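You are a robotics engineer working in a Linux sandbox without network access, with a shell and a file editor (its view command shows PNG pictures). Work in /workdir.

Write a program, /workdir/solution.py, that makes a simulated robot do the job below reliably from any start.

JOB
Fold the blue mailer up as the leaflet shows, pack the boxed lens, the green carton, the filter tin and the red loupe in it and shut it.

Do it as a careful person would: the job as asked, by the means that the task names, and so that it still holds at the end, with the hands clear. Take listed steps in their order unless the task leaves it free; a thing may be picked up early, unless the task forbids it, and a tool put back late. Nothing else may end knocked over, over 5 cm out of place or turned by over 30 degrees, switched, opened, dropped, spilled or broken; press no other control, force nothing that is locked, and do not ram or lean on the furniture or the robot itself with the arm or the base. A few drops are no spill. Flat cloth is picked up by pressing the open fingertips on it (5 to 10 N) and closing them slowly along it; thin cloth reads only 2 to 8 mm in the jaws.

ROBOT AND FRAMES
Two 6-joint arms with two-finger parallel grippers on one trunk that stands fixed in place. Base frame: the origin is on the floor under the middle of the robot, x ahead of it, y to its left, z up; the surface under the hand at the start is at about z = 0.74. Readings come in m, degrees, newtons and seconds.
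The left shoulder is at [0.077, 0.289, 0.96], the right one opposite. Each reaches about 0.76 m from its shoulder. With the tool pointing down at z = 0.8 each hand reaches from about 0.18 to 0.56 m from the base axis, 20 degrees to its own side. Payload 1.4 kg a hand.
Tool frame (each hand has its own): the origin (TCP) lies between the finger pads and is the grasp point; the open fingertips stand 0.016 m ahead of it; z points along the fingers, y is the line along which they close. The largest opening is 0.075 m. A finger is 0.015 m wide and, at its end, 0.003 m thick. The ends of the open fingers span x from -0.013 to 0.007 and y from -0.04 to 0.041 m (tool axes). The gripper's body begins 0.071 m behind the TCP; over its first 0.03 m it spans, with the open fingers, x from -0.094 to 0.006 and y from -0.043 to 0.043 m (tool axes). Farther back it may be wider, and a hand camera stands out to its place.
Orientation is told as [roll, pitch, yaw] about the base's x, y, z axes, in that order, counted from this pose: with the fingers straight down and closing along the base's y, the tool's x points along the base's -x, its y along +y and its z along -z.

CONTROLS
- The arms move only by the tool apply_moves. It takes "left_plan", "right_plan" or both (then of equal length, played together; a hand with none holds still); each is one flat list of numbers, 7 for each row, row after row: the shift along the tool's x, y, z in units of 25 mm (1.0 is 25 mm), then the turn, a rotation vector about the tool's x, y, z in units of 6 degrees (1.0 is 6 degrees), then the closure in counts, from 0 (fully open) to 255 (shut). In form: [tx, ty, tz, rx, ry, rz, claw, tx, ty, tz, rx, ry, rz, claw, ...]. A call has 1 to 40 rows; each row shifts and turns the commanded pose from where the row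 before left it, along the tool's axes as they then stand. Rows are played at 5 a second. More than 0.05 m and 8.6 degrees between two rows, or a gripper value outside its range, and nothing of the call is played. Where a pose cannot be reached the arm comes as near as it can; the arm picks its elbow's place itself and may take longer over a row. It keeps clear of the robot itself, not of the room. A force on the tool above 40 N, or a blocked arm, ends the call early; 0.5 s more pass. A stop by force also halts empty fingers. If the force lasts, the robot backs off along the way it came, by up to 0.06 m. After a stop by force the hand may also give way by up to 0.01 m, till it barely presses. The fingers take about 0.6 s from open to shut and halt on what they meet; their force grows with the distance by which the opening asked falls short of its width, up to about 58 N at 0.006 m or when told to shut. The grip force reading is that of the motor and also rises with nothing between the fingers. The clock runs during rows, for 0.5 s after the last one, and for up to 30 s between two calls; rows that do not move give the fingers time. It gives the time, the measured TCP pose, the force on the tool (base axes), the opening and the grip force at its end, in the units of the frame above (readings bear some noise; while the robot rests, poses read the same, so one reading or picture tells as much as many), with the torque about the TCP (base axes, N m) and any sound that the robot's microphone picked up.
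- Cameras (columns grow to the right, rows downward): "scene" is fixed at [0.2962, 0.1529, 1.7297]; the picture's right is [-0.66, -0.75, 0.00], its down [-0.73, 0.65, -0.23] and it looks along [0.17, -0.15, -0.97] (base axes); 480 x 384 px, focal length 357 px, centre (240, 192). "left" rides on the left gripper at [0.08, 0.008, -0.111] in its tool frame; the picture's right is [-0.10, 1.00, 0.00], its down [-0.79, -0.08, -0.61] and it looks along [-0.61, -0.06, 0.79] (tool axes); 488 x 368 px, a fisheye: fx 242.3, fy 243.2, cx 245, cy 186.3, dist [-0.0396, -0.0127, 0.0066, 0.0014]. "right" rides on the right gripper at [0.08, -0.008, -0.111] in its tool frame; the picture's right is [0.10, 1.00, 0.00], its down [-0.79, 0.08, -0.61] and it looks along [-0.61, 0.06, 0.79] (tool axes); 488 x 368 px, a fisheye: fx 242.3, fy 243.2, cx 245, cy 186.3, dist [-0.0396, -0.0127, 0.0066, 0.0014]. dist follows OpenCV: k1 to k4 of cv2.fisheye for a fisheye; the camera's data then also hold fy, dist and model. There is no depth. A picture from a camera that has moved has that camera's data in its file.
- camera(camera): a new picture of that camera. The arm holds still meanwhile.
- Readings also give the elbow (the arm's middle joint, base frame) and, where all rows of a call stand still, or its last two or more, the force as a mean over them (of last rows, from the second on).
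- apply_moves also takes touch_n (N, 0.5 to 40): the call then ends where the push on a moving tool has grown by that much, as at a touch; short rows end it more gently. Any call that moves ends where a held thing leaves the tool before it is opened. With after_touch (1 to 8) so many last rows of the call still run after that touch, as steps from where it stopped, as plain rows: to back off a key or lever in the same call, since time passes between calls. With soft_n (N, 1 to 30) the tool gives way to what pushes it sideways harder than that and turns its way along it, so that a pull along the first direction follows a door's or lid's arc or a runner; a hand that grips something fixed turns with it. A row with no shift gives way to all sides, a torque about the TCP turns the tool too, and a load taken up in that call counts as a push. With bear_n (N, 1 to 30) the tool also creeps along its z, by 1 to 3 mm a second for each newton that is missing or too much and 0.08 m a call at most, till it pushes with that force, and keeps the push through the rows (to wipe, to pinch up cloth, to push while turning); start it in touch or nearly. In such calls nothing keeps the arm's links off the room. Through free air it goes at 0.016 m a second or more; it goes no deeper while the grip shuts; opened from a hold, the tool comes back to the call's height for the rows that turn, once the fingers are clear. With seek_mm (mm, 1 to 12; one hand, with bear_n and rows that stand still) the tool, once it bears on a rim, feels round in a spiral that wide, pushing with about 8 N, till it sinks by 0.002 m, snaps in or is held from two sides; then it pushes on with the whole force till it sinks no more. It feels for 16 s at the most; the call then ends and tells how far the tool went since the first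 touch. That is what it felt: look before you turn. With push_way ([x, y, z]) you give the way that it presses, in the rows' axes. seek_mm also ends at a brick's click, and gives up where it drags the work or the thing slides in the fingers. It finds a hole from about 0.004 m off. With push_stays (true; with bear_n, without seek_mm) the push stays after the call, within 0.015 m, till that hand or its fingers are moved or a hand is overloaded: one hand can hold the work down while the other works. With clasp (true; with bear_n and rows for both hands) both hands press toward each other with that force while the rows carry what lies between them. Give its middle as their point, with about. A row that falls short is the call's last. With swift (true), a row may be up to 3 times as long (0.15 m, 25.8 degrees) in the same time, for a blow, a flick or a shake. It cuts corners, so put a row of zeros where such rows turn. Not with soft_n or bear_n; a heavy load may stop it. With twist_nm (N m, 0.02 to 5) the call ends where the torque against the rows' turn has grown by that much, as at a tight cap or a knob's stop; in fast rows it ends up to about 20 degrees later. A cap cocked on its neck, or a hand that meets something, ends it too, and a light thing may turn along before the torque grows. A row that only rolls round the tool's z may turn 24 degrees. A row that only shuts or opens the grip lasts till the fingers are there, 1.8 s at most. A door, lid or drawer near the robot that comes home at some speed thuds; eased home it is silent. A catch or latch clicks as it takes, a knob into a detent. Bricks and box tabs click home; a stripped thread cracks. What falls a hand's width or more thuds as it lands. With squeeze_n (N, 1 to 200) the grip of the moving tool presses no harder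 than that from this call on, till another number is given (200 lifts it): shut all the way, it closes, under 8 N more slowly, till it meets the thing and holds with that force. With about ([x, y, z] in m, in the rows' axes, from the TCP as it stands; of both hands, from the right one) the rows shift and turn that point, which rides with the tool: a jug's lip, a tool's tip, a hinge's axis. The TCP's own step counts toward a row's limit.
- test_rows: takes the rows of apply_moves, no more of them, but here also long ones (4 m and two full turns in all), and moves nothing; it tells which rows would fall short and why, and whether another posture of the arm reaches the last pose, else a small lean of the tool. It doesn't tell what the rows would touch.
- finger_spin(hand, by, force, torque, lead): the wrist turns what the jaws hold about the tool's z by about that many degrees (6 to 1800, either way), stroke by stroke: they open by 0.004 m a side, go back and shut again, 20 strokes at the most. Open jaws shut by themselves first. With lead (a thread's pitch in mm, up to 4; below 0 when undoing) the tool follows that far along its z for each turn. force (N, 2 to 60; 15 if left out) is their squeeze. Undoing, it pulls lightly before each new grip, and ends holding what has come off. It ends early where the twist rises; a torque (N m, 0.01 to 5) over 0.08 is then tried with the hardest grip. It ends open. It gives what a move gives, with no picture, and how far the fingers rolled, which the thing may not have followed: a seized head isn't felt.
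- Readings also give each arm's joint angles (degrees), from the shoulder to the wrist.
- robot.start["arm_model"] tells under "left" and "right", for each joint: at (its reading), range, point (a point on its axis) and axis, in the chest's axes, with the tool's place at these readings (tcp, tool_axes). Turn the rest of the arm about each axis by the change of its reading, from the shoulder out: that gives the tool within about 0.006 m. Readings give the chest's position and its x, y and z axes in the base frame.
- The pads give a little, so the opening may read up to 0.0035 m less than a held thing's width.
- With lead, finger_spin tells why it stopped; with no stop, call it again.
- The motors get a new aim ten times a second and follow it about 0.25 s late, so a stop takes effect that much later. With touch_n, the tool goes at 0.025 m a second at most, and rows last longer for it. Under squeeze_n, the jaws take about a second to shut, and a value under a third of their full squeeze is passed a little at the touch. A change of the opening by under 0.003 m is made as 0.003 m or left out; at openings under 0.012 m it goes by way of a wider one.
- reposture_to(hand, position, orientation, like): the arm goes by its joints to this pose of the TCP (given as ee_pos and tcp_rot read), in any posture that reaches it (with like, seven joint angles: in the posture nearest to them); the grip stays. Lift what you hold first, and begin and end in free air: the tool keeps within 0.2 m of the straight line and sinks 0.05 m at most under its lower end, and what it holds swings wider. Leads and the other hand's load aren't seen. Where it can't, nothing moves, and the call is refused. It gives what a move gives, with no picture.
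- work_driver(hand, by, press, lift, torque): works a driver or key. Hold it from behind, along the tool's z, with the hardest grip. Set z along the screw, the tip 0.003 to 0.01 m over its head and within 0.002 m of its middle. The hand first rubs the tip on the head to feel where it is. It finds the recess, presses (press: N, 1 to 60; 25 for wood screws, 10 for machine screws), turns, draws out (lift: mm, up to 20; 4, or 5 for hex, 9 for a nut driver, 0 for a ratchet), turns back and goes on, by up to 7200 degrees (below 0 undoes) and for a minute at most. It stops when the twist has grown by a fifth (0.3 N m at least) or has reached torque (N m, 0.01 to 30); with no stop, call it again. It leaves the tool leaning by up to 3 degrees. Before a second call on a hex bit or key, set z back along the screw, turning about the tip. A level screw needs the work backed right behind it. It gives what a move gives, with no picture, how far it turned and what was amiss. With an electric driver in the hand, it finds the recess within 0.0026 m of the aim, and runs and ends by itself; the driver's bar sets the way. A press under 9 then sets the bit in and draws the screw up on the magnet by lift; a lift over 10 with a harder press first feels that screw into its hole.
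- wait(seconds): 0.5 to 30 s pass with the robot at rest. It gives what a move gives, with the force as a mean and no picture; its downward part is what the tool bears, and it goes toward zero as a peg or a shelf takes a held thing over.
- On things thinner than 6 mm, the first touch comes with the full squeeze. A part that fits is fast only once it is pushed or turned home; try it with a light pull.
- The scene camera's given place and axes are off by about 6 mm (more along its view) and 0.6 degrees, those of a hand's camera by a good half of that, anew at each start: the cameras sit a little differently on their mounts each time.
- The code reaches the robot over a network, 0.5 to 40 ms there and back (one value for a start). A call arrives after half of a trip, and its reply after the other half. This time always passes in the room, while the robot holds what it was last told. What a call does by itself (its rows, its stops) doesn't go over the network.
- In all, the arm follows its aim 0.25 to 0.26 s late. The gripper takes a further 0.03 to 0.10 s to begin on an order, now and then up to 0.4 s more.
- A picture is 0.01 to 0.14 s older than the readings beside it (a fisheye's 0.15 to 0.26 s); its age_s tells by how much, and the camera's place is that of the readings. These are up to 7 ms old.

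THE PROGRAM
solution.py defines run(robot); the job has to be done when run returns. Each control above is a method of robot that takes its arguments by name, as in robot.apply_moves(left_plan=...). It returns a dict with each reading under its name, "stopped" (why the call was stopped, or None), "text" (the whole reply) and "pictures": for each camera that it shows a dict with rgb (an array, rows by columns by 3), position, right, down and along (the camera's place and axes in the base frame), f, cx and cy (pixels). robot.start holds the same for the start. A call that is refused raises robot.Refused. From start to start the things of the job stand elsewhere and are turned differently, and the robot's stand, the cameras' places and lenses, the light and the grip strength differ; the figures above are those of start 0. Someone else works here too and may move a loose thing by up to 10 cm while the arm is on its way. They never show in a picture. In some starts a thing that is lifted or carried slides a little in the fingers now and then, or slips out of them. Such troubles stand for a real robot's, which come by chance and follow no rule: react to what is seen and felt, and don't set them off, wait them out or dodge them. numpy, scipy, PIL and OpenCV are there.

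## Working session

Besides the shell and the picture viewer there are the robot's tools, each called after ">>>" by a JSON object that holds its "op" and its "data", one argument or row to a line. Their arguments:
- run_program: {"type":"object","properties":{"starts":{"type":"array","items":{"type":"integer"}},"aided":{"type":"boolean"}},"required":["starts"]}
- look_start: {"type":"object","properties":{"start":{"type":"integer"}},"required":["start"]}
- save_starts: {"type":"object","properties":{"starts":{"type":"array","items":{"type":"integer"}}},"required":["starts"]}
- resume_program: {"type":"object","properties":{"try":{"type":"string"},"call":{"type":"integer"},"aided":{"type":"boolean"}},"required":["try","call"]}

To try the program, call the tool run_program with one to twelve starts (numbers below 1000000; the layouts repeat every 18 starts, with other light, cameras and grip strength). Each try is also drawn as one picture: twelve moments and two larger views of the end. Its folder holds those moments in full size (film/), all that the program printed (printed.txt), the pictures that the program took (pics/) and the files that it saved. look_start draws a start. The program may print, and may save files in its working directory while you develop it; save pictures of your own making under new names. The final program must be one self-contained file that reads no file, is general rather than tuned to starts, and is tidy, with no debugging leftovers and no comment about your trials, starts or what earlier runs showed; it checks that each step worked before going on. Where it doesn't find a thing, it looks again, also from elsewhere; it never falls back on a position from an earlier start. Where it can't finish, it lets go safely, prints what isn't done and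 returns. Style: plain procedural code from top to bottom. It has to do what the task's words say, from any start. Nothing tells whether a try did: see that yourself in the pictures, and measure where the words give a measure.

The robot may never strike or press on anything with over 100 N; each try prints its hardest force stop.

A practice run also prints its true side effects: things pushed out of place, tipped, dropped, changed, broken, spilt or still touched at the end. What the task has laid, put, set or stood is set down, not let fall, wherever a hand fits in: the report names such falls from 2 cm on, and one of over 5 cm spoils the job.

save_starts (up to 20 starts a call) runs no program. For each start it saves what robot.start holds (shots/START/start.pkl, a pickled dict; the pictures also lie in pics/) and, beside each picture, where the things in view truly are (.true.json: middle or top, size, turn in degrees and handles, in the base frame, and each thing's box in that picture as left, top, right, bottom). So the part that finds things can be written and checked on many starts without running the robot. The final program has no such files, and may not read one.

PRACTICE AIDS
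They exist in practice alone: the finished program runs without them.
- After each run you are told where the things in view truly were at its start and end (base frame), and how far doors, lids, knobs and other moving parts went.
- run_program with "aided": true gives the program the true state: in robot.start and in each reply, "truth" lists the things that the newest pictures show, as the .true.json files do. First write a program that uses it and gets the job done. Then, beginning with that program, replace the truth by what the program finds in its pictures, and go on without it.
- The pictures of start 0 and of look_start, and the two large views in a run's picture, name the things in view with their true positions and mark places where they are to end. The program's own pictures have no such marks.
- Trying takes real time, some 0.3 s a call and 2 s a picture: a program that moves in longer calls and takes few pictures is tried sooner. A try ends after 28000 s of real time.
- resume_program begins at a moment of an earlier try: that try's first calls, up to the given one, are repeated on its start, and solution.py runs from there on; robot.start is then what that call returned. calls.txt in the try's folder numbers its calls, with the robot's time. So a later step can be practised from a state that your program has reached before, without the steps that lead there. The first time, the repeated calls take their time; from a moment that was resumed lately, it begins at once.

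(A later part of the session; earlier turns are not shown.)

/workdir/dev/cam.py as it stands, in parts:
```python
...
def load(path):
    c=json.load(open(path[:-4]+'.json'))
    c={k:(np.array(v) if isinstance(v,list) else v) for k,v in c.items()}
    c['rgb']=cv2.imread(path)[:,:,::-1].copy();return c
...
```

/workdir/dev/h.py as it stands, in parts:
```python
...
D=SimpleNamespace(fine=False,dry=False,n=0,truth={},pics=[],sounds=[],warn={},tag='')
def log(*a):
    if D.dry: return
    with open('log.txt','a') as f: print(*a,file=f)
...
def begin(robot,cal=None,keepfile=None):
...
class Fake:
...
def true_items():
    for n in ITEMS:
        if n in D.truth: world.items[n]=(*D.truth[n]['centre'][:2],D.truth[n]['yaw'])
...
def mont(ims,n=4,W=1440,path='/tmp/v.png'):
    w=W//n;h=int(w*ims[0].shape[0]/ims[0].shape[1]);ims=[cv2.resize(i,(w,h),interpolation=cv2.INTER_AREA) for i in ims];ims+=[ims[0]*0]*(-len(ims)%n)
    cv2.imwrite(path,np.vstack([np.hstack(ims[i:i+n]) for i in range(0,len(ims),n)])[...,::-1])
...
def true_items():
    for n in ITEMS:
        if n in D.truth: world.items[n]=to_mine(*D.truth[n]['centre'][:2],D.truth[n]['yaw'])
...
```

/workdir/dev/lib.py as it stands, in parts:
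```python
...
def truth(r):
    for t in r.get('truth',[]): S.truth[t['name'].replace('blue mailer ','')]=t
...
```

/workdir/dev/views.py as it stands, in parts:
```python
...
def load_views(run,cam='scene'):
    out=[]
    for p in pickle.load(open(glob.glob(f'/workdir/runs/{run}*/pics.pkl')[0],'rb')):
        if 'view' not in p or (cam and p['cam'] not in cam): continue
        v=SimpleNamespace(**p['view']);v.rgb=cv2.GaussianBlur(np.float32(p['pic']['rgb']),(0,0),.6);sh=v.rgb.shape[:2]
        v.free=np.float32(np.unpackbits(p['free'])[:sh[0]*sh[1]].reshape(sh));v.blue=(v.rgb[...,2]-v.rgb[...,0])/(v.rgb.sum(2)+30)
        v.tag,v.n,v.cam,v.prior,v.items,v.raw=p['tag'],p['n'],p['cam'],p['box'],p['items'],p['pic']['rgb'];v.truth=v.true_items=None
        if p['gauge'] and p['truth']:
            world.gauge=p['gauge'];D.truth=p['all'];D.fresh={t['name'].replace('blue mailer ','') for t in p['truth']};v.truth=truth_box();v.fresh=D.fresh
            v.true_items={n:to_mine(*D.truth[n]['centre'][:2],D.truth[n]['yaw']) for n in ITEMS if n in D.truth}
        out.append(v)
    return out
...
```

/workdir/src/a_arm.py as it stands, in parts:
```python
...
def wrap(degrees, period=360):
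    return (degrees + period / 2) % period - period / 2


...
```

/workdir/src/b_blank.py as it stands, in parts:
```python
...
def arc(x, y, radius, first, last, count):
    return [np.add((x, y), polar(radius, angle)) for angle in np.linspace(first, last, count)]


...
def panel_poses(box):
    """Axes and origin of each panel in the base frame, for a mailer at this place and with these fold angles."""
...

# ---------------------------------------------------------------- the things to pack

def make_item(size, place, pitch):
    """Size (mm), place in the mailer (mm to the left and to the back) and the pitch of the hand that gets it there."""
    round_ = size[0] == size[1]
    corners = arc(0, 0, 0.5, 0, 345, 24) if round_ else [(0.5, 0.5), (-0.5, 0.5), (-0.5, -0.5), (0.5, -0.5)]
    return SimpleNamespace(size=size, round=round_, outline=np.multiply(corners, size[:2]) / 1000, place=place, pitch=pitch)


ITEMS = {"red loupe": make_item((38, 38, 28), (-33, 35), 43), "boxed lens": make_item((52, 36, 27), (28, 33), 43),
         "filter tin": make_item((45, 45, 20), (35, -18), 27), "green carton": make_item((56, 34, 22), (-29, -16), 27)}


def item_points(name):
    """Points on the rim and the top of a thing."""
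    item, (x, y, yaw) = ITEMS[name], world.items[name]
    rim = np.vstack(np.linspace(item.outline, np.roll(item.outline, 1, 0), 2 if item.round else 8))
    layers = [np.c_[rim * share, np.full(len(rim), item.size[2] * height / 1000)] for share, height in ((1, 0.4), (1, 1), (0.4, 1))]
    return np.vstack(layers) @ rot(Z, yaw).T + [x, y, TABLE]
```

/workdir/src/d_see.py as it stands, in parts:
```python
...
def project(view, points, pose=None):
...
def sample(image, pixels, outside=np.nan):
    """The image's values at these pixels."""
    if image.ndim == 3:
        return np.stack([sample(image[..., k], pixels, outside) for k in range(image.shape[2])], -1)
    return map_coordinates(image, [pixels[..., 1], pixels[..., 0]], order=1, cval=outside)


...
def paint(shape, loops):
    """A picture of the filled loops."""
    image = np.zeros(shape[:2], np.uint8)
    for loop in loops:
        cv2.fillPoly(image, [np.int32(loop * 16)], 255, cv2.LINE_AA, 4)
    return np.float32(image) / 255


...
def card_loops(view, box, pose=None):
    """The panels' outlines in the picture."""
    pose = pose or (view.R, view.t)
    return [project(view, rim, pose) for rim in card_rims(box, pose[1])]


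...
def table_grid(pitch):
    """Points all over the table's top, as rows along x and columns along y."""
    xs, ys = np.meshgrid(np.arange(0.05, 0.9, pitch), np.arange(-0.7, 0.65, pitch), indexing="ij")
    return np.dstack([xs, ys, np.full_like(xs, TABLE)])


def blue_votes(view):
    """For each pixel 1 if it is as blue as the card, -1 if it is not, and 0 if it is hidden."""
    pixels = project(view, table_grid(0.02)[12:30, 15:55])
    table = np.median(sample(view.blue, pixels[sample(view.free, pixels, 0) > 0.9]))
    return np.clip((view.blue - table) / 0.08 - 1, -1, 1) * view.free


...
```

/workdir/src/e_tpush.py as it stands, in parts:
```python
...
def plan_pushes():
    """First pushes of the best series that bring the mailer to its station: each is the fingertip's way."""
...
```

View /tmp/v.png

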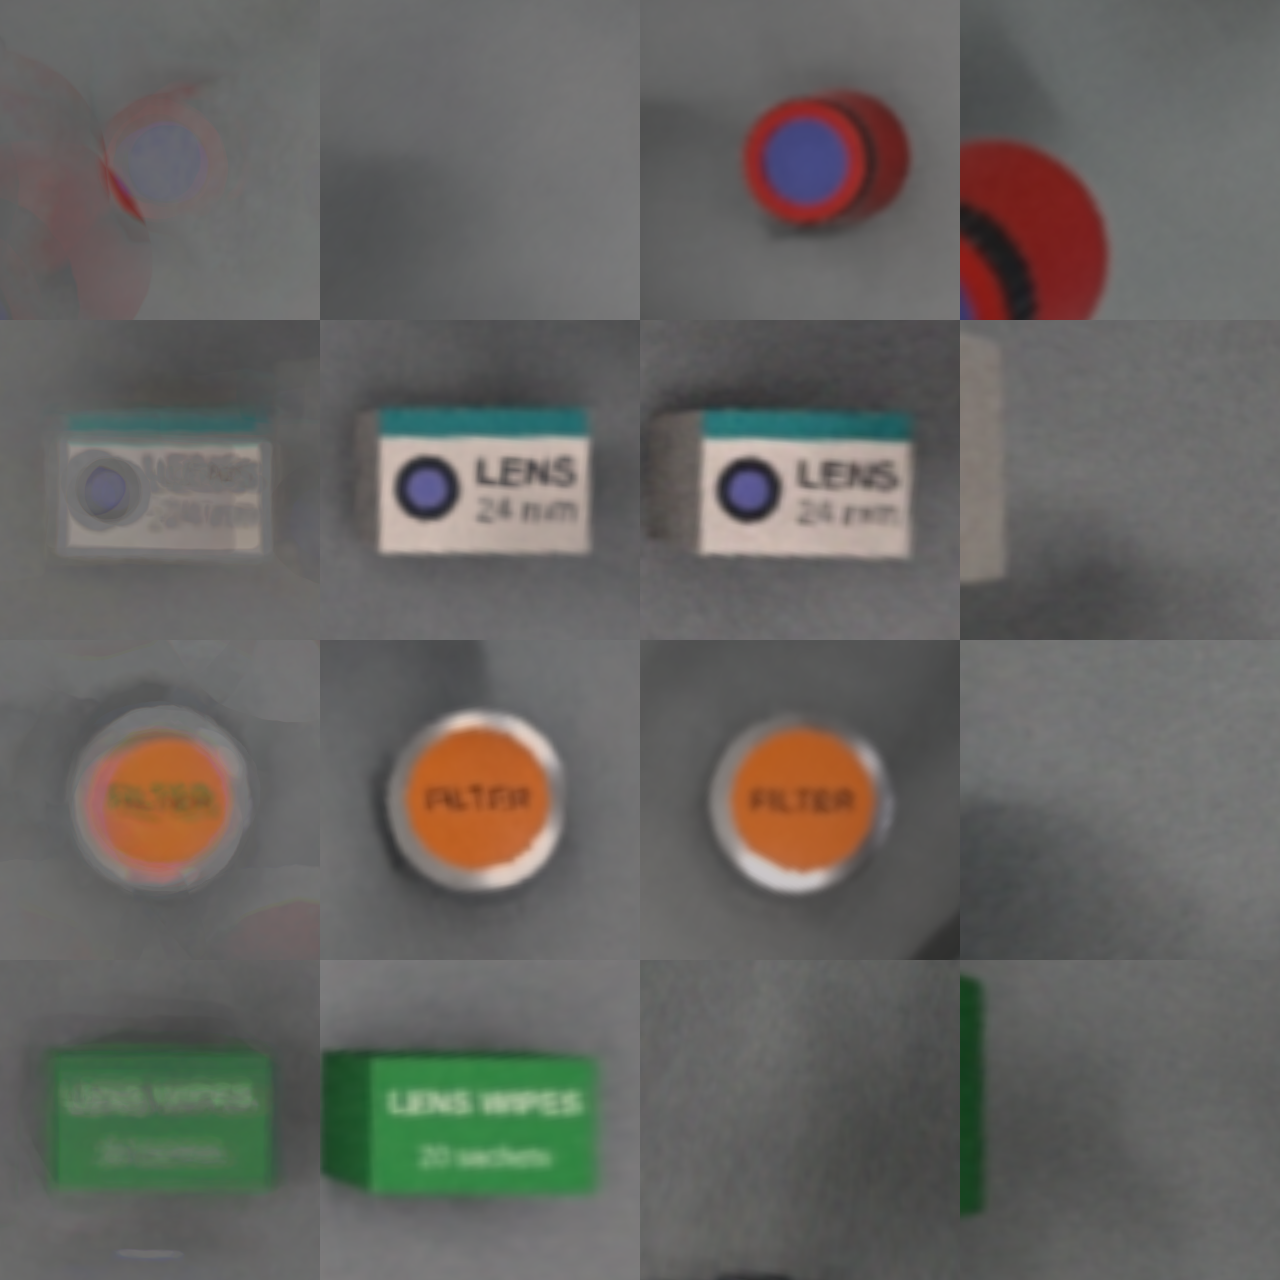

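```bash
cd /workdir; python3 - <<'E'
s=open('src/b_blank.py').read()
s=s[:s.index('# ---------------------------------------------------------------- the things to pack')].rstrip()+'''


# ---------------------------------------------------------------- the things to pack

def disc(width, z, x=0, y=0):
    return np.c_[np.array(arc(x, y, width / 2, 0, 345, 24)), np.full(24, z)] / 1000


def patch(length, width, z, x=0, y=0):
    return np.array([(x + a * length / 2, y + b * width / 2, z) for a, b in ((1, 1), (-1, 1), (-1, -1), (1, -1))]) / 1000


def make_item(size, place, pitch, sides, *top):
    """Size (mm), place in the mailer (mm to the left and to the back), the pitch of the hand that gets it there, and looks.

    The looks are the colour of the sides, then shapes on top with their colours, all as multiples of the table's colour.
    """
    round_ = size[0] == size[1]
    foot = disc(size[0], 0) if round_ else patch(*size[:2], 0)
    return SimpleNamespace(size=size, round=round_, outline=foot[:, :2], place=place, pitch=pitch,
                           layers=[(np.vstack([foot, top[0][0]]), sides), *top])


ITEMS = {
    "boxed lens": make_item((52, 36, 27), (28, 33), 43, (1.0, 0.95, 0.9), (patch(52, 36, 27), (1.65, 1.6, 1.5)),
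                            (patch(52, 7, 27, 0, 14.5), (0.2, 1.15, 1.1)), (patch(24, 17, 27, 11, -2.5), (1.25, 1.2, 1.15)),
                            (disc(16, 27, -14, -2), (0.25, 0.25, 0.3)), (disc(10, 27, -14, -2), (0.85, 0.8, 1.35))),
    "green carton": make_item((56, 34, 22), (-29, -16), 27, (0.2, 0.68, 0.28), (patch(56, 34, 22), (0.43, 1.25, 0.6)),
                              (patch(48, 6, 22, 0, 5), (1.05, 1.6, 1.1)), (patch(32, 6, 22, 0, -9), (0.8, 1.4, 0.9))),
    "filter tin": make_item((45, 45, 20), (35, -18), 27, (0.9, 0.9, 0.9), (disc(45, 20), (1.3, 1.3, 1.3)),
                            (disc(36, 20), (1.7, 0.88, 0.36))),
    "red loupe": make_item((38, 38, 28), (-33, 35), 43, (1.0, 0.27, 0.27), (disc(31, 28), (1.5, 0.32, 0.35)),
                           (disc(21, 28), (0.64, 0.66, 1.27))),
}
ITEMS = {name: ITEMS[name] for name in ("red loupe", "boxed lens", "filter tin", "green carton")}


'''+s[s.index('def item_points'):]
open('src/b_blank.py','w').write(s)
open('src/d_spot.py','w').write('''# ---------------------------------------------------------------- seeing the things

def tints(colours):
    """Colours (multiples of the table's) in a form that is zero for the table and cares little about shade."""
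    logs = np.log((np.float32(colours) + 0.15) / 1.15)
    return logs - 0.55 * logs.mean(-1, keepdims=True)


def in_sight(view, points):
    return (sample(view.free, project(view, points), 0) > 0.9) & ((points - view.t) @ view.R[:, 2] > 0.03)


def table_colour(view):
    points = table_grid(0.02)[12:28, 11:58]
    pixels = project(view, points[in_sight(view, points)])
    pixels = pixels[sample(view.blue, pixels) < 0.14]
    return np.median(sample(view.rgb, pixels), 0) if len(pixels) > 10 else np.median(view.rgb, (0, 1))


def draw_item(item, yaw, eye, pitch, blur):
    """The thing's tints and outline on the plane of its top, as seen from this eye over its foot."""
    half, height = int(0.06 / pitch), item.size[2] / 1000
    picture = np.dstack([np.ones((2 * half + 1,) * 2 + (3,), np.float32), np.zeros((2 * half + 1,) * 2, np.float32)])
    for points, colour in item.layers:
        points = points @ rot(Z, yaw).T
        flat = eye + (points - eye) * (eye[2] - height) / (eye[2] - points[:, 2:])
        cover = paint(picture.shape, [cv2.convexHull(np.float32(flat[:, 1::-1] / pitch + half))[:, 0]])
        picture += cover[..., None] * (np.float32([*colour, 1]) - picture)
    picture = cv2.GaussianBlur(picture, (0, 0), blur / pitch)
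    return tints(picture[..., :3]), picture[..., 3] ** 0.25


def match_item(view, name, middle, reach, pitch, yaws, slant=1):
    """The best fit of the thing within this reach of the middle: how much of its looks is there, its x, y and yaw."""
    item, best = ITEMS[name], (-np.inf,)
    half, eye = int(0.06 / pitch), view.t - [*middle, TABLE]
    xs, ys = (at + pitch * np.arange(-int(far / pitch) - half, int(far / pitch) + half + 1) for at, far in zip(middle, reach))
    grid = np.dstack([*np.meshgrid(xs, ys, indexing="ij"), np.full((len(xs), len(ys)), TABLE + item.size[2] / 1000)])
    seen = tints(sample(view.rgb, project(view, grid), 0) / table_colour(view)) * in_sight(view, grid)[..., None]
    blur = max(0.8 * np.linalg.norm(eye) / view.focal[0], pitch / 2)
    for yaw in [0] if item.round else yaws:
        drawn, cover = draw_item(item, yaw, eye * [slant, slant, 1], pitch, blur)
        fits = 2 * cv2.matchTemplate(seen, drawn, cv2.TM_CCORR) - cv2.matchTemplate((seen ** 2).sum(2), cover, cv2.TM_CCORR)
        best = max(best, (fits.max() / (drawn ** 2).sum(), *grid[half:-half, half:-half].reshape(-1, 3)[fits.argmax(), :2], yaw))
    return best


def spot_item(view, name, middle=None, reach=None):
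    """Where the picture shows the thing, by default anywhere on the table: how well, and its x, y and yaw."""
    if middle is None:
        middle, reach = (world.far - 0.235, -0.01), (0.255, 0.53)
    fit = match_item(view, name, middle, reach, 0.002, range(0, 360, 15), 0)
    for far, pitch, turns in ((0.02, 0.001, range(-15, 16, 5)), (0.003, 0.0005, range(-4, 5))):
        fit = match_item(view, name, fit[1:3], (far, far), pitch, [fit[3] + turn for turn in turns])
    return fit[0], fit[1:]
''')
E
cat > /tmp/t.py <<'E'
exec(open('/workdir/dev/views.py').read())
import time
from multiprocessing import Pool
def one(run):
    out=[]
    k=pickle.load(open(glob.glob(f'/workdir/runs/{run}/keep_cal.pkl')[0],'rb'));world.far=k['w']['far']
    V=[v for v in load_views(run,cam=('left','right','scene')) if v.true_items]
    for v in V:
        if v.tag not in ('cal','clear','station','lockL','loupe','lens','tin','carton'): continue
        for n in ITEMS:
            s,(x,y,yaw)=spot_item(v,n);T=v.true_items.get(n)
            if T is None: continue
            vis=in_sight(v,np.array([[T[0]+a,T[1]+b,.76] for a in(-.02,.02) for b in(-.02,.02)])).all() and n in v.fresh and abs(D.truth[n]['centre'][2]-.752)<.008
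            out.append((run,v.n,v.tag,v.cam,n,s,(x-T[0])*1e3,(y-T[1])*1e3,0 if ITEMS[n].round else wrap(yaw-T[2],180),vis,n in v.fresh))
    return out
if __name__=='__main__':
    runs=[os.path.basename(d) for d in glob.glob('/workdir/runs/09[68]_*')]
    t=time.time();R=sum(Pool(4).map(one,runs),[]);pickle.dump(R,open('/tmp/spot.pkl','wb'));print(time.time()-t,len(R))
E
nproc; python3 /tmp/t.py; cat > /tmp/r.py <<'E'
import pickle,numpy as np
R=pickle.load(open('/tmp/spot.pkl','rb'));np.set_printoptions(precision=2,suppress=True,linewidth=200)
for n in sorted({r[4] for r in R}):
  for sc in (True,False):
    A=[r for r in R if r[4]==n and (r[3]=='scene')==sc];ok=[r for r in A if r[9] and np.hypot(r[6],r[7])<15];bad=[r for r in A if np.hypot(r[6],r[7])>=40 and (r[10] or r[2]!='clear')];miss=[r for r in A if r[9] and np.hypot(r[6],r[7])>=15]
    print(n,'scene' if sc else 'hand',len(ok),'score',np.percentile([r[5] for r in ok],[0,5,50]),'err',np.percentile([np.hypot(r[6],r[7]) for r in ok],[50,90,100]),'yaw',np.percentile([abs(r[8]) for r in ok],[50,100]),'miss',len(miss),'false',np.sort([r[5] for r in bad])[-3:])
E
python3 /tmp/r.py
```

```text
2
209.9691240787506 816
boxed lens scene 53 score [0.47 0.52 0.61] err [2.11 3.08 3.08] yaw [0.39 1.61] miss 38 false [0.36 0.36 0.37]
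boxed lens hand 12 score [0.25 0.5  0.75] err [2.05 6.06 6.46] yaw [0.54 1.1 ] miss 25 false [0.37 0.39 0.4 ]
filter tin scene 62 score [0.48 0.5  0.89] err [1.8  2.05 3.31] yaw [0. 0.] miss 0 false [0.06 0.06 0.17]
filter tin hand 23 score [0.36 0.48 0.87] err [1.3  4.16 9.43] yaw [0. 0.] miss 10 false [0.42 0.53 0.55]
green carton scene 101 score [0.44 0.85 0.9 ] err [1.18 2.03 2.48] yaw [0.4  2.71] miss 0 false [0.2  0.2  0.21]
green carton hand 24 score [0.74 0.81 0.91] err [2.12 6.37 6.94] yaw [ 0.62 19.4 ] miss 13 false [0.7  0.72 0.86]
red loupe scene 39 score [0.47 0.54 0.93] err [1.13 1.65 2.04] yaw [0. 0.] miss 8 false [0.21 0.22 0.22]
red loupe hand 21 score [0.76 0.77 0.88] err [ 1.34  5.18 10.78] yaw [0. 0.] miss 14 false [0.45 0.46 0.53]
```

```bash
cd /workdir; cat > /tmp/r2.py <<'E'
import pickle,numpy as np
R=pickle.load(open('/tmp/spot.pkl','rb'))
from collections import defaultdict
G=defaultdict(list)
for r in R:
    e=np.hypot(r[6],r[7])
    if r[9] and e>=15 or e>=40 and r[5]>.41: G[(r[0][2:],r[3][0],r[4].split()[1])].append(f'{r[1]}{r[2][:3]}:{r[5]:.2f}/{e:.0f}')
for k,v in G.items(): print(*k,*v[:7],len(v))
E
python3 /tmp/r2.py
```

```text
8_start3 r lens 150cle:0.30/319 154cle:0.30/277 172cle:-0.11/567 176cle:0.33/587 4
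8_start3 r loupe 154cle:0.19/649 1
8_start3 l lens 165cle:-0.62/307 1
8_start3 r tin 176cle:0.35/56 1
8_start3 l carton 183cle:0.35/831 187cle:0.35/890 2
6_start7 s lens 149cal:0.21/470 160cle:0.21/470 171cle:0.20/645 182cle:0.21/645 183cle:0.21/645 189sta:0.36/599 199sta:0.36/599 12
6_start7 r loupe 155cle:0.32/54 1
6_start7 l lens 166cle:-0.42/301 1
6_start7 l loupe 173cle:0.79/18 1
6_start7 l tin 177cle:0.56/17 1
6_start7 l carton 177cle:0.72/86 1
8_start5 r carton 150cle:0.48/1003 154cle:0.46/1005 660lou:0.86/40 684tin:0.44/999 4
8_start5 r loupe 154cle:0.35/172 664lou:0.17/910 684tin:0.46/386 3
8_start5 l lens 165cle:-0.00/216 672len:0.17/212 676len:-0.06/93 3
8_start5 r tin 176cle:0.09/61 688tin:0.34/171 2
8_start5 r lens 660lou:-0.00/499 664lou:0.00/193 2
8_start5 s loupe 669lou:0.10/428 670lou:0.12/417 681len:0.11/366 682len:0.11/368 693tin:0.12/400 694tin:0.11/373 705car:0.12/390 8
8_start5 s lens 681len:0.00/114 682len:-0.02/109 693tin:-0.01/111 694tin:-0.02/111 705car:0.00/113 706car:-0.01/111 6
8_start5 l carton 700car:0.11/101 1
8_start0 r lens 151cle:0.12/275 155cle:-0.01/318 2
8_start0 r loupe 155cle:0.37/179 1
8_start0 l lens 166cle:-0.22/258 1
8_start0 r tin 177cle:0.53/55 1
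8_start12 r loupe 154cle:0.37/43 1
8_start12 l loupe 161cle:0.76/16 1
8_start12 l lens 165cle:0.45/33 1
8_start12 r tin 176cle:0.35/59 1
8_start12 l carton 187cle:0.69/98 1
6_start0 r lens 150cle:0.11/272 154cle:-0.02/318 2
6_start0 r loupe 154cle:0.36/204 1
6_start0 l lens 165cle:-0.21/258 1
6_start0 r tin 176cle:0.55/54 1
8_start9 r loupe 154cle:0.14/43 624lou:0.27/959 644tin:0.45/356 648tin:0.53/515 4
8_start9 l carton 161cle:0.42/838 165cle:0.40/827 660car:0.35/969 3
8_start9 s lens 170cle:0.16/535 171cle:0.16/534 641len:0.01/129 642len:0.01/129 653tin:0.01/131 654tin:0.01/131 665car:0.01/131 8
8_start9 r lens 620lou:0.02/216 624lou:0.06/160 2
8_start9 r carton 620lou:0.22/938 624lou:0.23/900 2
8_start9 l lens 632len:-0.30/28 636len:-0.47/232 656car:-0.09/371 660car:0.16/534 4
8_start9 r tin 648tin:0.42/169 1
8_start9 l loupe 656car:0.18/476 660car:0.20/63 2
6_start1 s lens 149cal:0.24/662 160cle:0.24/662 172cle:0.23/662 183cle:0.23/662 194cle:0.23/662 195cle:0.24/662 202sta:0.22/679 12
6_start1 r loupe 167cle:0.23/57 178cle:0.43/138 2
6_start1 r carton 174cle:0.46/910 178cle:0.50/909 2
6_start1 r tin 178cle:0.18/65 1
6_start1 l carton 189cle:0.77/37 1
6_start14 l lens 154cle:0.15/215 1
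6_start14 r tin 165cle:0.39/105 1
6_start14 l carton 176cle:0.70/82 1
```

```bash
cd /workdir; cat > /tmp/t.py <<'E'
exec(open('/workdir/dev/views.py').read())
ims=[]
for run,ns in (('096_start7',(149,189)),('096_start1',(149,)),('098_start9',(170,632,665)),('098_start5',(672,705))):
    world.far=pickle.load(open(glob.glob(f'/workdir/runs/{run}/keep_cal.pkl')[0],'rb'))['w']['far']
    for v in load_views(run,cam=('left','right','scene')):
        if v.n in ns:
            n='boxed lens';T=v.true_items[n];s,f=spot_item(v,n,T[:2],(.02,.02));print(run,v.n,v.cam,round(s,2),np.subtract(f,T)*[1e3,1e3,1],table_colour(v))
            p=np.array([*T[:2],.767]);d=np.linalg.norm(p-v.t);c=np.int32(project(v,p));r=int(v.focal[0]*.08/d);o=np.pad(v.raw,((200,200),(200,200),(0,0)))[c[1]+200-r:c[1]+200+r,c[0]+200-r:c[0]+200+r]
            ims.append(cv2.resize(o,(240,240),interpolation=cv2.INTER_CUBIC))
mont(ims,4,960)
E
sed -i 's#runs/{run}\*/pics#runs/{run}/pics#' dev/views.py; python3 /tmp/t.py
```

```text
096_start7 149 scene 0.5 [0.5   1.    0.465] [160.868 168.805 173.159]
096_start7 189 scene 0.19 [  2.      4.5   360.465] [164.033 172.043 175.796]
096_start1 149 scene 0.21 [-1.    -1.5   -1.714] [147.048 135.84  127.782]
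098_start9 170 scene 0.15 [  1.      2.5   360.388] [102.065 110.802 105.309]
098_start9 632 left -0.31 [-21.    -16.    371.388] [125.793 129.424 122.514]
098_start9 665 scene 0.05 [  2.      2.    362.388] [101.173 109.075 103.658]
098_start5 672 left 0.41 [  1.5     2.5   359.224] [114.033 114.291 113.876]
098_start5 705 scene -0.02 [  3.      0.    363.224] [139.539 145.011 146.459]
```

View /tmp/v.png

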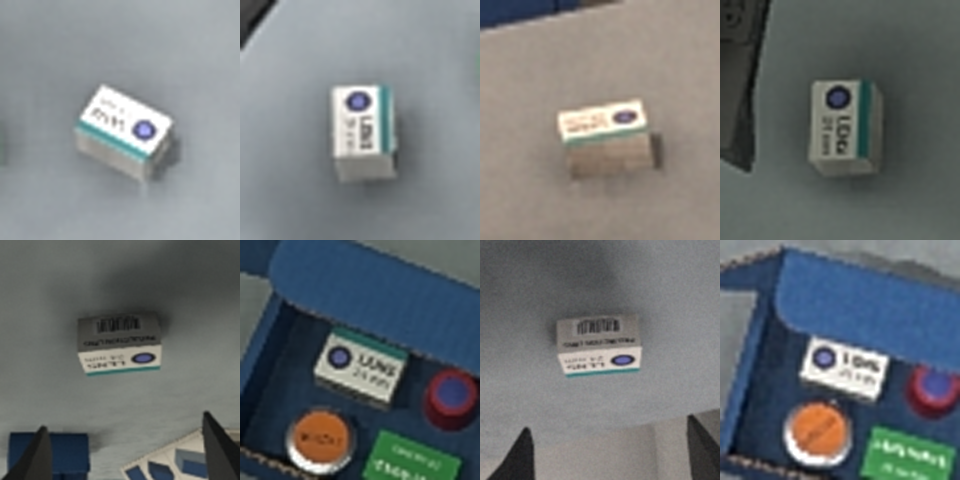

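```bash
cd /workdir; cat > /tmp/e.py <<'E'
import sys;sys.path.insert(0,'/workdir/dev');from ed import *
f='src/d_spot.py'
fun(f,'draw_item','''def draw_item(item, yaw, eye, pitch, blur):
    """The thing's tints on the plane of its top, as seen from this eye over its foot, and how much each spot counts."""
    half, height = int(0.05 / pitch), item.size[2] / 1000
    picture, covers = np.ones((2 * half + 1, 2 * half + 1, 3), np.float32), []
    for points, colour in item.layers:
        points = points @ rot(Z, yaw).T
        flat = eye + (points - eye) * (eye[2] - height) / (eye[2] - points[:, 2:])
        covers.append(paint(picture.shape, [cv2.convexHull(np.float32(flat[:, 1::-1] / pitch + half))[:, 0]]))
        picture += covers[-1][..., None] * (np.float32(colour) - picture)
    near = np.minimum(8 * cv2.GaussianBlur(covers[1], (0, 0), 0.004 / pitch), 1)
    return tints(cv2.GaussianBlur(picture, (0, 0), blur / pitch)), near * (1 - 0.6 * (covers[0] - covers[1]).clip(0))
''')
fun(f,'match_item','''def match_item(view, name, middle, reach, pitch, yaws, slant=1):
    """The best fit of the thing within this reach of the middle: how much of its looks is there, its x, y and yaw."""
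    item, best = ITEMS[name], (-np.inf,)
    half, eye = int(0.05 / pitch), view.t - [*middle, TABLE]
    xs, ys = (at + pitch * np.arange(-int(far / pitch) - half, int(far / pitch) + half + 1) for at, far in zip(middle, reach))
    grid = np.dstack([*np.meshgrid(xs, ys, indexing="ij"), np.full((len(xs), len(ys)), TABLE + item.size[2] / 1000)])
    seen = tints(sample(view.rgb, project(view, grid), 0) / table_colour(view)) * in_sight(view, grid)[..., None]
    blur = max(0.8 * np.linalg.norm(eye) / view.focal[0], pitch / 2)
    for yaw in [0] if item.round else yaws:
        drawn, weight = draw_item(item, yaw, eye * [slant, slant, 1], pitch, blur)
        drawn -= np.average(drawn.mean(2), weights=weight)
        common, power, shade = (cv2.matchTemplate(a, b, cv2.TM_CCORR) for a, b in (
            (seen, drawn * weight[..., None]), ((seen ** 2).sum(2), weight), (seen.sum(2), weight)))
        fits = (2 * common - power + shade ** 2 / (3 * weight.sum())) / ((drawn ** 2).sum(2) * weight).sum()
        best = max(best, (fits.max(), *grid[half:-half, half:-half].reshape(-1, 3)[fits.argmax(), :2], yaw))
    return best
''')
E
python3 /tmp/e.py; cat > /tmp/t.py <<'E'
exec(open('/workdir/dev/views.py').read())
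import time
from multiprocessing import Pool
def one(run):
    out=[];cv2.setNumThreads(1)
    k=pickle.load(open(glob.glob(f'/workdir/runs/{run}/keep_cal.pkl')[0],'rb'));world.far=k['w']['far']
    V=[v for v in load_views(run,cam=('left','right','scene')) if v.true_items];seen=set()
    for v in V:
        if v.tag not in ('cal','clear','station','lockL','loupe','lens','tin','carton'): continue
        if v.cam=='scene' and v.tag!='clear' and v.tag in seen: continue
        seen.add(v.tag)
        for n in ITEMS:
            T=v.true_items.get(n)
            if T is None: continue
            if v.cam!='scene' and (n not in v.fresh or v.reply[v.cam+'_gripper_width']<.07): continue
            s,(x,y,yaw)=spot_item(v,n)
            vis=in_sight(v,np.array([[T[0]+a,T[1]+b,.76] for a in(-.02,.02) for b in(-.02,.02)])).all() and n in v.fresh and abs(T[1])>.1 and (v.cam=='scene' or np.hypot(*(v.t[:2]-T[:2]))<.3)
            out.append((run,v.n,v.tag,v.cam,n,s,(x-T[0])*1e3,(y-T[1])*1e3,0 if ITEMS[n].round else wrap(yaw-T[2],180),vis,n in v.fresh))
    return out
if __name__=='__main__':
    runs=[os.path.basename(d) for d in glob.glob('/workdir/runs/09[68]_*')]
    t=time.time();R=sum(Pool(2).map(one,runs),[]);pickle.dump(R,open('/tmp/spot.pkl','wb'));print(time.time()-t,len(R))
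E
sed -i "s/v.truth=v.true_items=None/v.truth=v.true_items=None;v.reply=p['reply']/" dev/views.py; python3 /tmp/t.py; python3 /tmp/r.py; python3 /tmp/r2.py
```

```text
121.16615676879883 380
boxed lens scene 26 score [0.55 0.56 0.61] err [1.96 2.96 2.96] yaw [0.78 1.61] miss 14 false [0.37 0.37 0.37]
boxed lens hand 11 score [0.5  0.53 0.74] err [1.88 2.84 3.05] yaw [0.46 1.39] miss 0 false [0.37 0.37 0.38]
filter tin scene 31 score [0.86 0.87 0.93] err [1.9  2.45 3.31] yaw [0. 0.] miss 0 false [0.13 0.13 0.2 ]
filter tin hand 14 score [0.77 0.82 0.93] err [0.88 1.85 2.47] yaw [0. 0.] miss 0 false [0.39 0.45 0.48]
green carton scene 45 score [0.79 0.79 0.89] err [1.09 2.44 3.25] yaw [0.61 1.71] miss 0 false [0.13 0.13 0.13]
green carton hand 15 score [0.84 0.86 0.89] err [1.51 2.14 2.91] yaw [0.39 1.22] miss 0 false [0.32 0.33 0.75]
red loupe scene 18 score [0.86 0.86 0.87] err [0.63 1.13 2.04] yaw [0. 0.] miss 0 false [0.11 0.11 0.11]
red loupe hand 13 score [0.65 0.68 0.83] err [1.27 2.14 2.71] yaw [0. 0.] miss 0 false [0.12 0.19 0.19]
8_start3 r tin 150cle:0.48/309 1
6_start7 s lens 149cal:0.35/468 160cle:0.35/467 171cle:0.35/642 182cle:0.35/642 183cle:0.35/642 189sta:0.33/268 6
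8_start5 r tin 150cle:0.45/130 1
8_start5 s lens 159cle:0.36/110 1
8_start5 r carton 660lou:0.75/117 1
6_start1 s lens 149cal:0.33/643 160cle:0.33/643 172cle:0.33/643 183cle:0.33/643 194cle:0.33/643 195cle:0.33/643 202sta:0.34/655 7
```

```bash
cd /workdir; cat > /tmp/t2.py <<'E'
exec(open('/workdir/dev/views.py').read())
ims=[]
for run,ns in (('096_start7',(149,189)),('096_start1',(149,)),('098_start5',(159,))):
    world.far=pickle.load(open(glob.glob(f'/workdir/runs/{run}/keep_cal.pkl')[0],'rb'))['w']['far']
    for v in load_views(run,cam=('left','right','scene')):
        if v.n in ns:
            n='boxed lens';T=v.true_items[n];s,f=spot_item(v,n,T[:2],(.02,.02));print(run,v.n,v.cam,round(s,2),np.subtract(f,T)*[1e3,1e3,1],[round(match_item(v,n,T[:2],(.02,.02),.002,range(0,360,15),k)[0],2) for k in (0,1)],np.round(spot_item(v,n)[1],2),world.far)
            g=np.dstack([*np.meshgrid(np.arange(-40,40,.5),-np.arange(-40,40,.5)),np.zeros((160,160))])/1e3@rot(Z,T[2]).T+[*T[:2],.767]
            ims.append(np.uint8(np.clip(sample(v.rgb,project(v,g),0)/table_colour(v)*110,0,255)))
mont(ims,4,960)
E
python3 /tmp/t2.py
```

```text
096_start7 149 scene 0.52 [0.5   1.    0.465] [np.float32(0.34), np.float32(0.38)] [ 0.39 -0.24 85.  ] 0.6349999999999997
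096_start7 189 scene 0.49 [  1.5     3.5   360.465] [np.float32(0.34), np.float32(0.35)] [ 0.39  0.14 85.  ] 0.6349999999999997
096_start1 149 scene 0.33 [ 0.    -1.     0.286] [np.float32(0.21), np.float32(0.23)] [ 0.44 -0.16 87.  ] 0.6349999999999997
098_start5 159 scene 0.54 [  0.5     2.    359.224] [np.float32(0.36), np.float32(0.38)] [  0.51   0.22 147.  ] 0.7499999999999997
```

View /tmp/v.png

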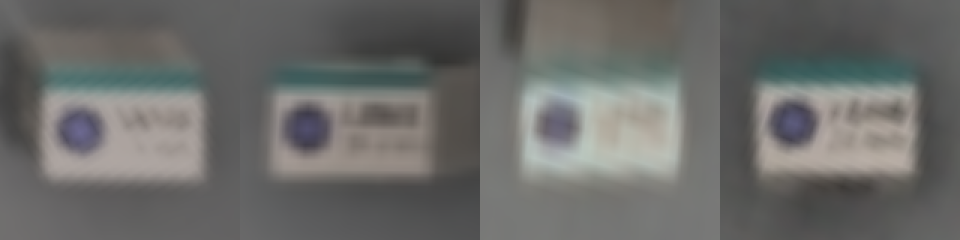

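```bash
cd /workdir; cat > /tmp/e.py <<'E'
import sys;sys.path.insert(0,'/workdir/dev');from ed import *
f='src/d_spot.py'
fun(f,'draw_item','''def draw_item(item, yaw, eye, blur):
    """The thing's tints on the plane of its top, as seen from this eye over its foot, and how much each spot counts."""
    picture, covers, height = np.ones((201, 201, 3), np.float32), [], item.size[2] / 1000
    for points, colour in item.layers:
        points = points @ rot(Z, yaw).T
        flat = eye + (points - eye) * (eye[2] - height) / (eye[2] - points[:, 2:])
        covers.append(paint(picture.shape, [cv2.convexHull(np.float32(flat[:, 1::-1] / FINE + 100))[:, 0]]))
        picture += covers[-1][..., None] * (np.float32(colour) - picture)
    near = np.minimum(8 * cv2.GaussianBlur(covers[1], (0, 0), 8), 1)
    return tints(cv2.GaussianBlur(picture, (0, 0), blur / FINE)), near * (1 - 0.6 * (covers[0] - covers[1]).clip(0))
''')
fun(f,'match_item','''def match_item(view, name, middle, reach, coarse, yaws):
    """The best fit of the thing within this reach of the middle: how much of its looks is there, its x, y and yaw."""
    item, best = ITEMS[name], (-np.inf,)
    half, pitch, eye = 100 // coarse, FINE * coarse, view.t - [*middle, TABLE]
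    xs, ys = (at + pitch * np.arange(-int(far / pitch) - half, int(far / pitch) + half + 1) for at, far in zip(middle, reach))
    grid = np.dstack([*np.meshgrid(xs, ys, indexing="ij"), np.full((len(xs), len(ys)), TABLE + item.size[2] / 1000)])
    seen = tints(sample(view.rgb, project(view, grid), 0) / table_colour(view)) * in_sight(view, grid)[..., None]
    for yaw in [0] if item.round else yaws:
        drawn, weight = (a[::coarse, ::coarse] for a in draw_item(item, yaw, eye, np.linalg.norm(eye) / view.focal[0]))
        drawn -= np.average(drawn.mean(2), weights=weight)
        common, power, shade = (cv2.matchTemplate(a, b.copy(), cv2.TM_CCORR) for a, b in (
            (seen, drawn * weight[..., None]), ((seen ** 2).sum(2), weight), (seen.sum(2), weight)))
        fits = (2 * common - power + shade ** 2 / (3 * weight.sum())) / ((drawn ** 2).sum(2) * weight).sum()
        best = max(best, (fits.max(), *grid[half:-half, half:-half].reshape(-1, 3)[fits.argmax(), :2], yaw))
    return best
''')
fun(f,'spot_item','''def spot_item(view, name, middle=None, reach=None):
    """Where the picture shows the thing, by default anywhere on the table: how well, and its x, y and yaw."""
    if middle is None:
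        return max(spot_item(view, name, (world.far - 0.235, y), (0.255, 0.135)) for y in (-0.41, -0.14, 0.13, 0.4))
    fit = match_item(view, name, middle, reach, 4, range(0, 360, 10))
    for far, coarse, turns in ((0.01, 2, range(-12, 13, 4)), (0.003, 1, range(-3, 4))):
        fit = match_item(view, name, fit[1:3], (far, far), coarse, [fit[3] + turn for turn in turns])
    return fit[0], fit[1:]
''')
sub(f,'def tints(','FINE = 0.0005       # m to a pixel in the drawings of the things\n\n\ndef tints(')
sub(f,'0.55 * logs','0.35 * logs')
sub('src/b_blank.py','(0.2, 1.15, 1.1)','(0.4, 1.0, 0.97)')
sub('src/b_blank.py','(1.25, 1.2, 1.15)','(1.35, 1.3, 1.25)')
E
python3 /tmp/e.py; sed -i 's/,\[round(match_item.*(0,1)\]//' /tmp/t2.py; python3 /tmp/t2.py; python3 /tmp/t.py; python3 /tmp/r.py; python3 /tmp/r2.py
```

```text
096_start7 149 scene 0.72 [0.5   0.5   0.465] [  0.49   0.22 116.  ] 0.6349999999999997
096_start7 189 scene 0.63 [  2.      3.5   360.465] [  0.45   0.4  240.  ] 0.6349999999999997
096_start1 149 scene 0.64 [ 0.    -1.     0.286] [  0.29   0.47 176.  ] 0.6349999999999997
098_start5 159 scene 0.49 [  0.5     2.5   360.224] [  0.41   0.27 306.  ] 0.7499999999999997
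322.8815655708313 380
boxed lens scene 40 score [0.38 0.39 0.63] err [1.94 3.08 4.15] yaw [0.54 2.61] miss 0 false [0.34 0.34 0.35]
boxed lens hand 11 score [0.65 0.65 0.73] err [1.88 2.84 3.05] yaw [0.4  1.39] miss 0 false [0.33 0.34 0.48]
filter tin scene 31 score [0.82 0.82 0.89] err [1.93 2.45 3.78] yaw [0. 0.] miss 0 false [0.09 0.1  0.15]
filter tin hand 14 score [0.7  0.73 0.89] err [1.01 2.23 2.47] yaw [0. 0.] miss 0 false [0.19 0.23 0.29]
green carton scene 45 score [0.84 0.85 0.89] err [1.   2.03 2.75] yaw [0.71 2.39] miss 0 false [0.12 0.13 0.13]
green carton hand 15 score [0.73 0.78 0.87] err [1.61 2.65 2.91] yaw [0.4 1.3] miss 0 false [0.32 0.33 0.78]
red loupe scene 18 score [0.88 0.89 0.9 ] err [0.72 1.42 2.04] yaw [0. 0.] miss 0 false [0.19 0.2  0.21]
red loupe hand 13 score [0.63 0.66 0.84] err [1.34 2.12 2.71] yaw [0. 0.] miss 0 false [0.14 0.19 0.24]
8_start5 r carton 660lou:0.78/58 1
8_start9 l lens 656car:0.48/541 1
```

```bash
cd /workdir; cat > /tmp/t.py <<'E'
exec(open('/workdir/dev/seq.py').read())
L,R=begin(Fake(3),keepfile=('098_start3','clear'))
for st in ((.417,.001,-46.9),(.411,-.007,-45.25)):
    world.box.update(x=st[0],y=st[1],yaw=st[2]);print(world.far)
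    for w in plan_pushes()[:8]:
        l=(w-(st[0]+1j*st[1]))*np.exp(-1j*np.radians(st[2]))*1000;print(np.round(l[[0,1,-1]]),np.round(w[[0,-1]],2))
E
python3 /tmp/t.py
cat > /tmp/t.py <<'E'
exec(open('/workdir/dev/views.py').read())
def ridge(v):
    red=np.log(v.rgb[...,0]+10);return np.clip(cv2.morphologyEx(red,cv2.MORPH_TOPHAT,np.ones((4,4)))-.08,0,.3)*v.free
def curves(v,box,name,angs):
    votes=blue_votes(v);rd=ridge(v);a=[];b=[]
    for t in angs:
        bx=dict(box,**{name:t});a.append((paint(votes.shape,card_loops(v,bx))*votes).sum())
        R,p=panel_poses(bx)[name];P=PANELS[name];rim=P.rim[np.linalg.norm(np.cross(P.rim-P.pivot,P.axis),axis=1)>.008]
        b.append(sample(rd,project(v,rim@R.T+p),0).sum()*10)
    return np.array(a)-max(a),np.array(b)
angs=range(-40,111,15);print(list(angs))
for run in ('098_start5','096_start1','098_start12','103_start5'):
    for v in load_views(run):
        for name in {'turn':['bearR','fearR'],'bearR':['bearR'],'fearR':['fearR'],'lockR':['bearL','fearL'],'bearL':['bearL'],'fearL':['fearL'],'wingR':['wingL','wingR'],'wings':['wingL','wingR'],'tuck':['tuck'],'crack':['tuck']}.get(v.tag,[]):
            a,b=curves(v,v.truth,name,angs);print(run[2:],v.tag,name,round(v.truth[name]),'|',*np.int32(a),'|',*np.int32(b))
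E
python3 /tmp/t.py
```

```text
0.7249999999999996
[ -45.+301.j  -45.+286.j -162.+163.j] [0.61+0.24j 0.43+0.23j]
[ -45.+301.j  -45.+286.j -134.+205.j] [0.61+0.24j 0.48+0.24j]
[-114.+234.j -109.+219.j -156.+109.j] [0.51+0.24j 0.39+0.19j]
[195.-73.j 195.-58.j 201. -8.j] [0.5 -0.19j 0.55-0.15j]
[ -45.+301.j  -45.+286.j -108.+236.j] [0.61+0.24j 0.52+0.24j]
[195.-73.j 195.-58.j 208.-10.j] [0.5 -0.19j 0.55-0.16j]
[-114.+234.j -109.+219.j -134.+175.j] [0.51+0.24j 0.45+0.22j]
[-114.+234.j -109.+219.j -145.+148.j] [0.51+0.24j 0.43+0.21j]
0.7249999999999996
[ -45.+301.j  -45.+286.j -134.+205.j] [0.59+0.24j 0.46+0.23j]
[-114.+234.j -109.+219.j -163. +59.j] [0.5 +0.24j 0.34+0.15j]
[-45.+301.j -45.+286.j -77.+213.j] [0.59+0.24j 0.51+0.2j ]
[195.-73.j 195.-58.j 199.-28.j] [0.5 -0.2j  0.53-0.17j]
[ -45.+301.j  -45.+286.j -108.+236.j] [0.59+0.24j 0.5 +0.24j]
[-114.+234.j -109.+219.j -145.+148.j] [0.5 +0.24j 0.41+0.2j ]
[195.-73.j 195.-58.j 204.-29.j] [0.5 -0.2j  0.53-0.17j]
[-114.+234.j -109.+219.j -125.+193.j] [0.5 +0.24j 0.46+0.22j]
[-40, -25, -10, 5, 20, 35, 50, 65, 80, 95, 110]
8_start5 crack tuck 0 | -316 -125 -6 0 -3 -39 -190 -402 -656 -931 -964 | 15 16 22 54 45 7 5 4 4 2 0
8_start5 tuck tuck 93 | -628 -821 -960 -1028 -1023 -941 -784 -565 -301 -13 0 | 6 3 1 0 0 1 3 5 12 81 1
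8_start5 turn bearR 0 | -149 -105 -31 0 -42 -88 -125 -155 -178 -196 -190 | 12 2 4 19 10 0 0 0 0 36 1
8_start5 turn fearR -38 | -53 -48 -35 -1 0 0 0 0 0 0 0 | 20 21 19 2 0 0 0 0 1 15 9
8_start5 bearR bearR 84 | -134 -194 -215 -181 -133 -83 -52 -29 -9 0 -1 | 21 12 3 2 2 5 8 15 29 35 1
8_start5 fearR fearR 94 | -75 -68 -36 0 0 0 0 0 0 0 0 | 2 3 10 0 0 0 1 6 14 28 9
8_start5 lockR bearL 0 | -41 -58 -46 0 -23 -35 -43 -46 -49 -51 -48 | 6 1 10 5 0 0 0 0 0 28 3
8_start5 lockR fearL -37 | -53 -59 -39 -1 0 0 0 0 0 0 0 | 30 9 13 6 2 0 0 1 1 20 11
8_start5 bearL bearL 172 | -18 -53 -90 -53 -21 -11 -5 -3 0 0 -1 | 1 2 2 0 0 0 0 0 5 3 2
8_start5 fearL fearL 93 | -70 -64 -33 0 0 0 0 0 0 0 0 | 2 4 9 0 0 0 0 0 10 16 6
8_start5 wingR wingL 27 | -45 -55 -63 -53 -21 -7 -32 -31 0 0 0 | 0 0 0 0 0 14 5 4 5 22 9
8_start5 wingR wingR 27 | -49 -62 -64 -50 -2 -10 -39 -28 0 -1 -2 | 1 1 0 1 10 15 11 19 27 4 3
6_start1 crack tuck 0 | -271 -297 -178 0 -349 -889 -1498 -1917 -1919 -1920 -1928 | 48 6 24 15 1 1 4 8 14 0 0
6_start1 tuck tuck 94 | -2215 -2318 -2254 -2026 -1626 -1093 -476 -32 -29 -11 0 | 0 0 0 0 0 0 5 66 21 37 0
6_start1 turn bearR -1 | -345 -240 -86 0 -163 -295 -320 -321 -324 -327 -330 | 0 1 2 3 0 0 0 3 13 0 0
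6_start1 turn fearR -37 | 0 -46 -56 -22 -22 -22 -22 -22 -22 -22 -22 | 4 3 5 1 3 3 1 3 0 10 0
6_start1 bearR bearR 95 | -582 -551 -466 -302 -146 -27 -4 -4 -3 -1 0 | 0 1 2 1 2 10 2 3 10 23 6
6_start1 fearR fearR 94 | -178 -67 -24 0 0 0 0 0 0 0 0 | 0 0 1 0 0 1 1 0 0 1 0
8_start12 crack tuck 0 | -307 -122 -10 0 -13 -109 -291 -526 -801 -1071 -1046 | 19 18 15 11 7 3 2 1 1 0 0
8_start12 tuck tuck 93 | -789 -981 -1111 -1164 -1138 -1026 -841 -595 -298 0 -23 | 0 0 0 0 0 0 0 0 0 0 0
8_start12 turn bearR 0 | -131 -100 -27 0 -29 -70 -106 -133 -155 -173 -174 | 16 8 2 12 4 0 0 0 0 12 3
8_start12 turn fearR -38 | -10 -46 -34 0 0 0 0 0 0 0 0 | 50 10 18 2 3 4 4 3 2 14 8
8_start12 bearR bearR 95 | -104 -172 -200 -172 -127 -81 -54 -36 -15 0 0 | 20 18 3 0 0 0 2 4 12 36 5
8_start12 fearR fearR 92 | -99 -83 -38 0 0 0 0 0 0 0 0 | 4 8 22 0 0 1 1 4 19 23 6
8_start12 lockR bearL 0 | -57 -87 -49 0 -31 -45 -53 -58 -61 -59 -59 | 10 3 6 12 4 1 0 1 2 23 1
8_start12 lockR fearL -38 | -56 -58 -34 -2 0 0 0 0 0 0 0 | 39 14 26 5 3 1 1 1 5 33 3
8_start12 bearL bearL 169 | -35 -86 -115 -66 -25 -13 -6 -2 0 -2 -2 | 10 6 12 2 0 0 0 0 4 9 0
8_start12 fearL fearL 94 | -67 -64 -38 0 0 0 0 0 0 0 0 | 5 9 29 0 0 0 0 0 3 56 4
3_start5 wings wingL 103 | -106 -137 -154 -160 -154 -142 -109 -65 -8 0 -1 | 0 0 0 0 0 0 0 0 1 12 9
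3_start5 wings wingR 103 | -106 -133 -149 -154 -153 -137 -105 -59 -4 0 -1 | 2 2 0 0 3 5 5 12 44 3 2
```

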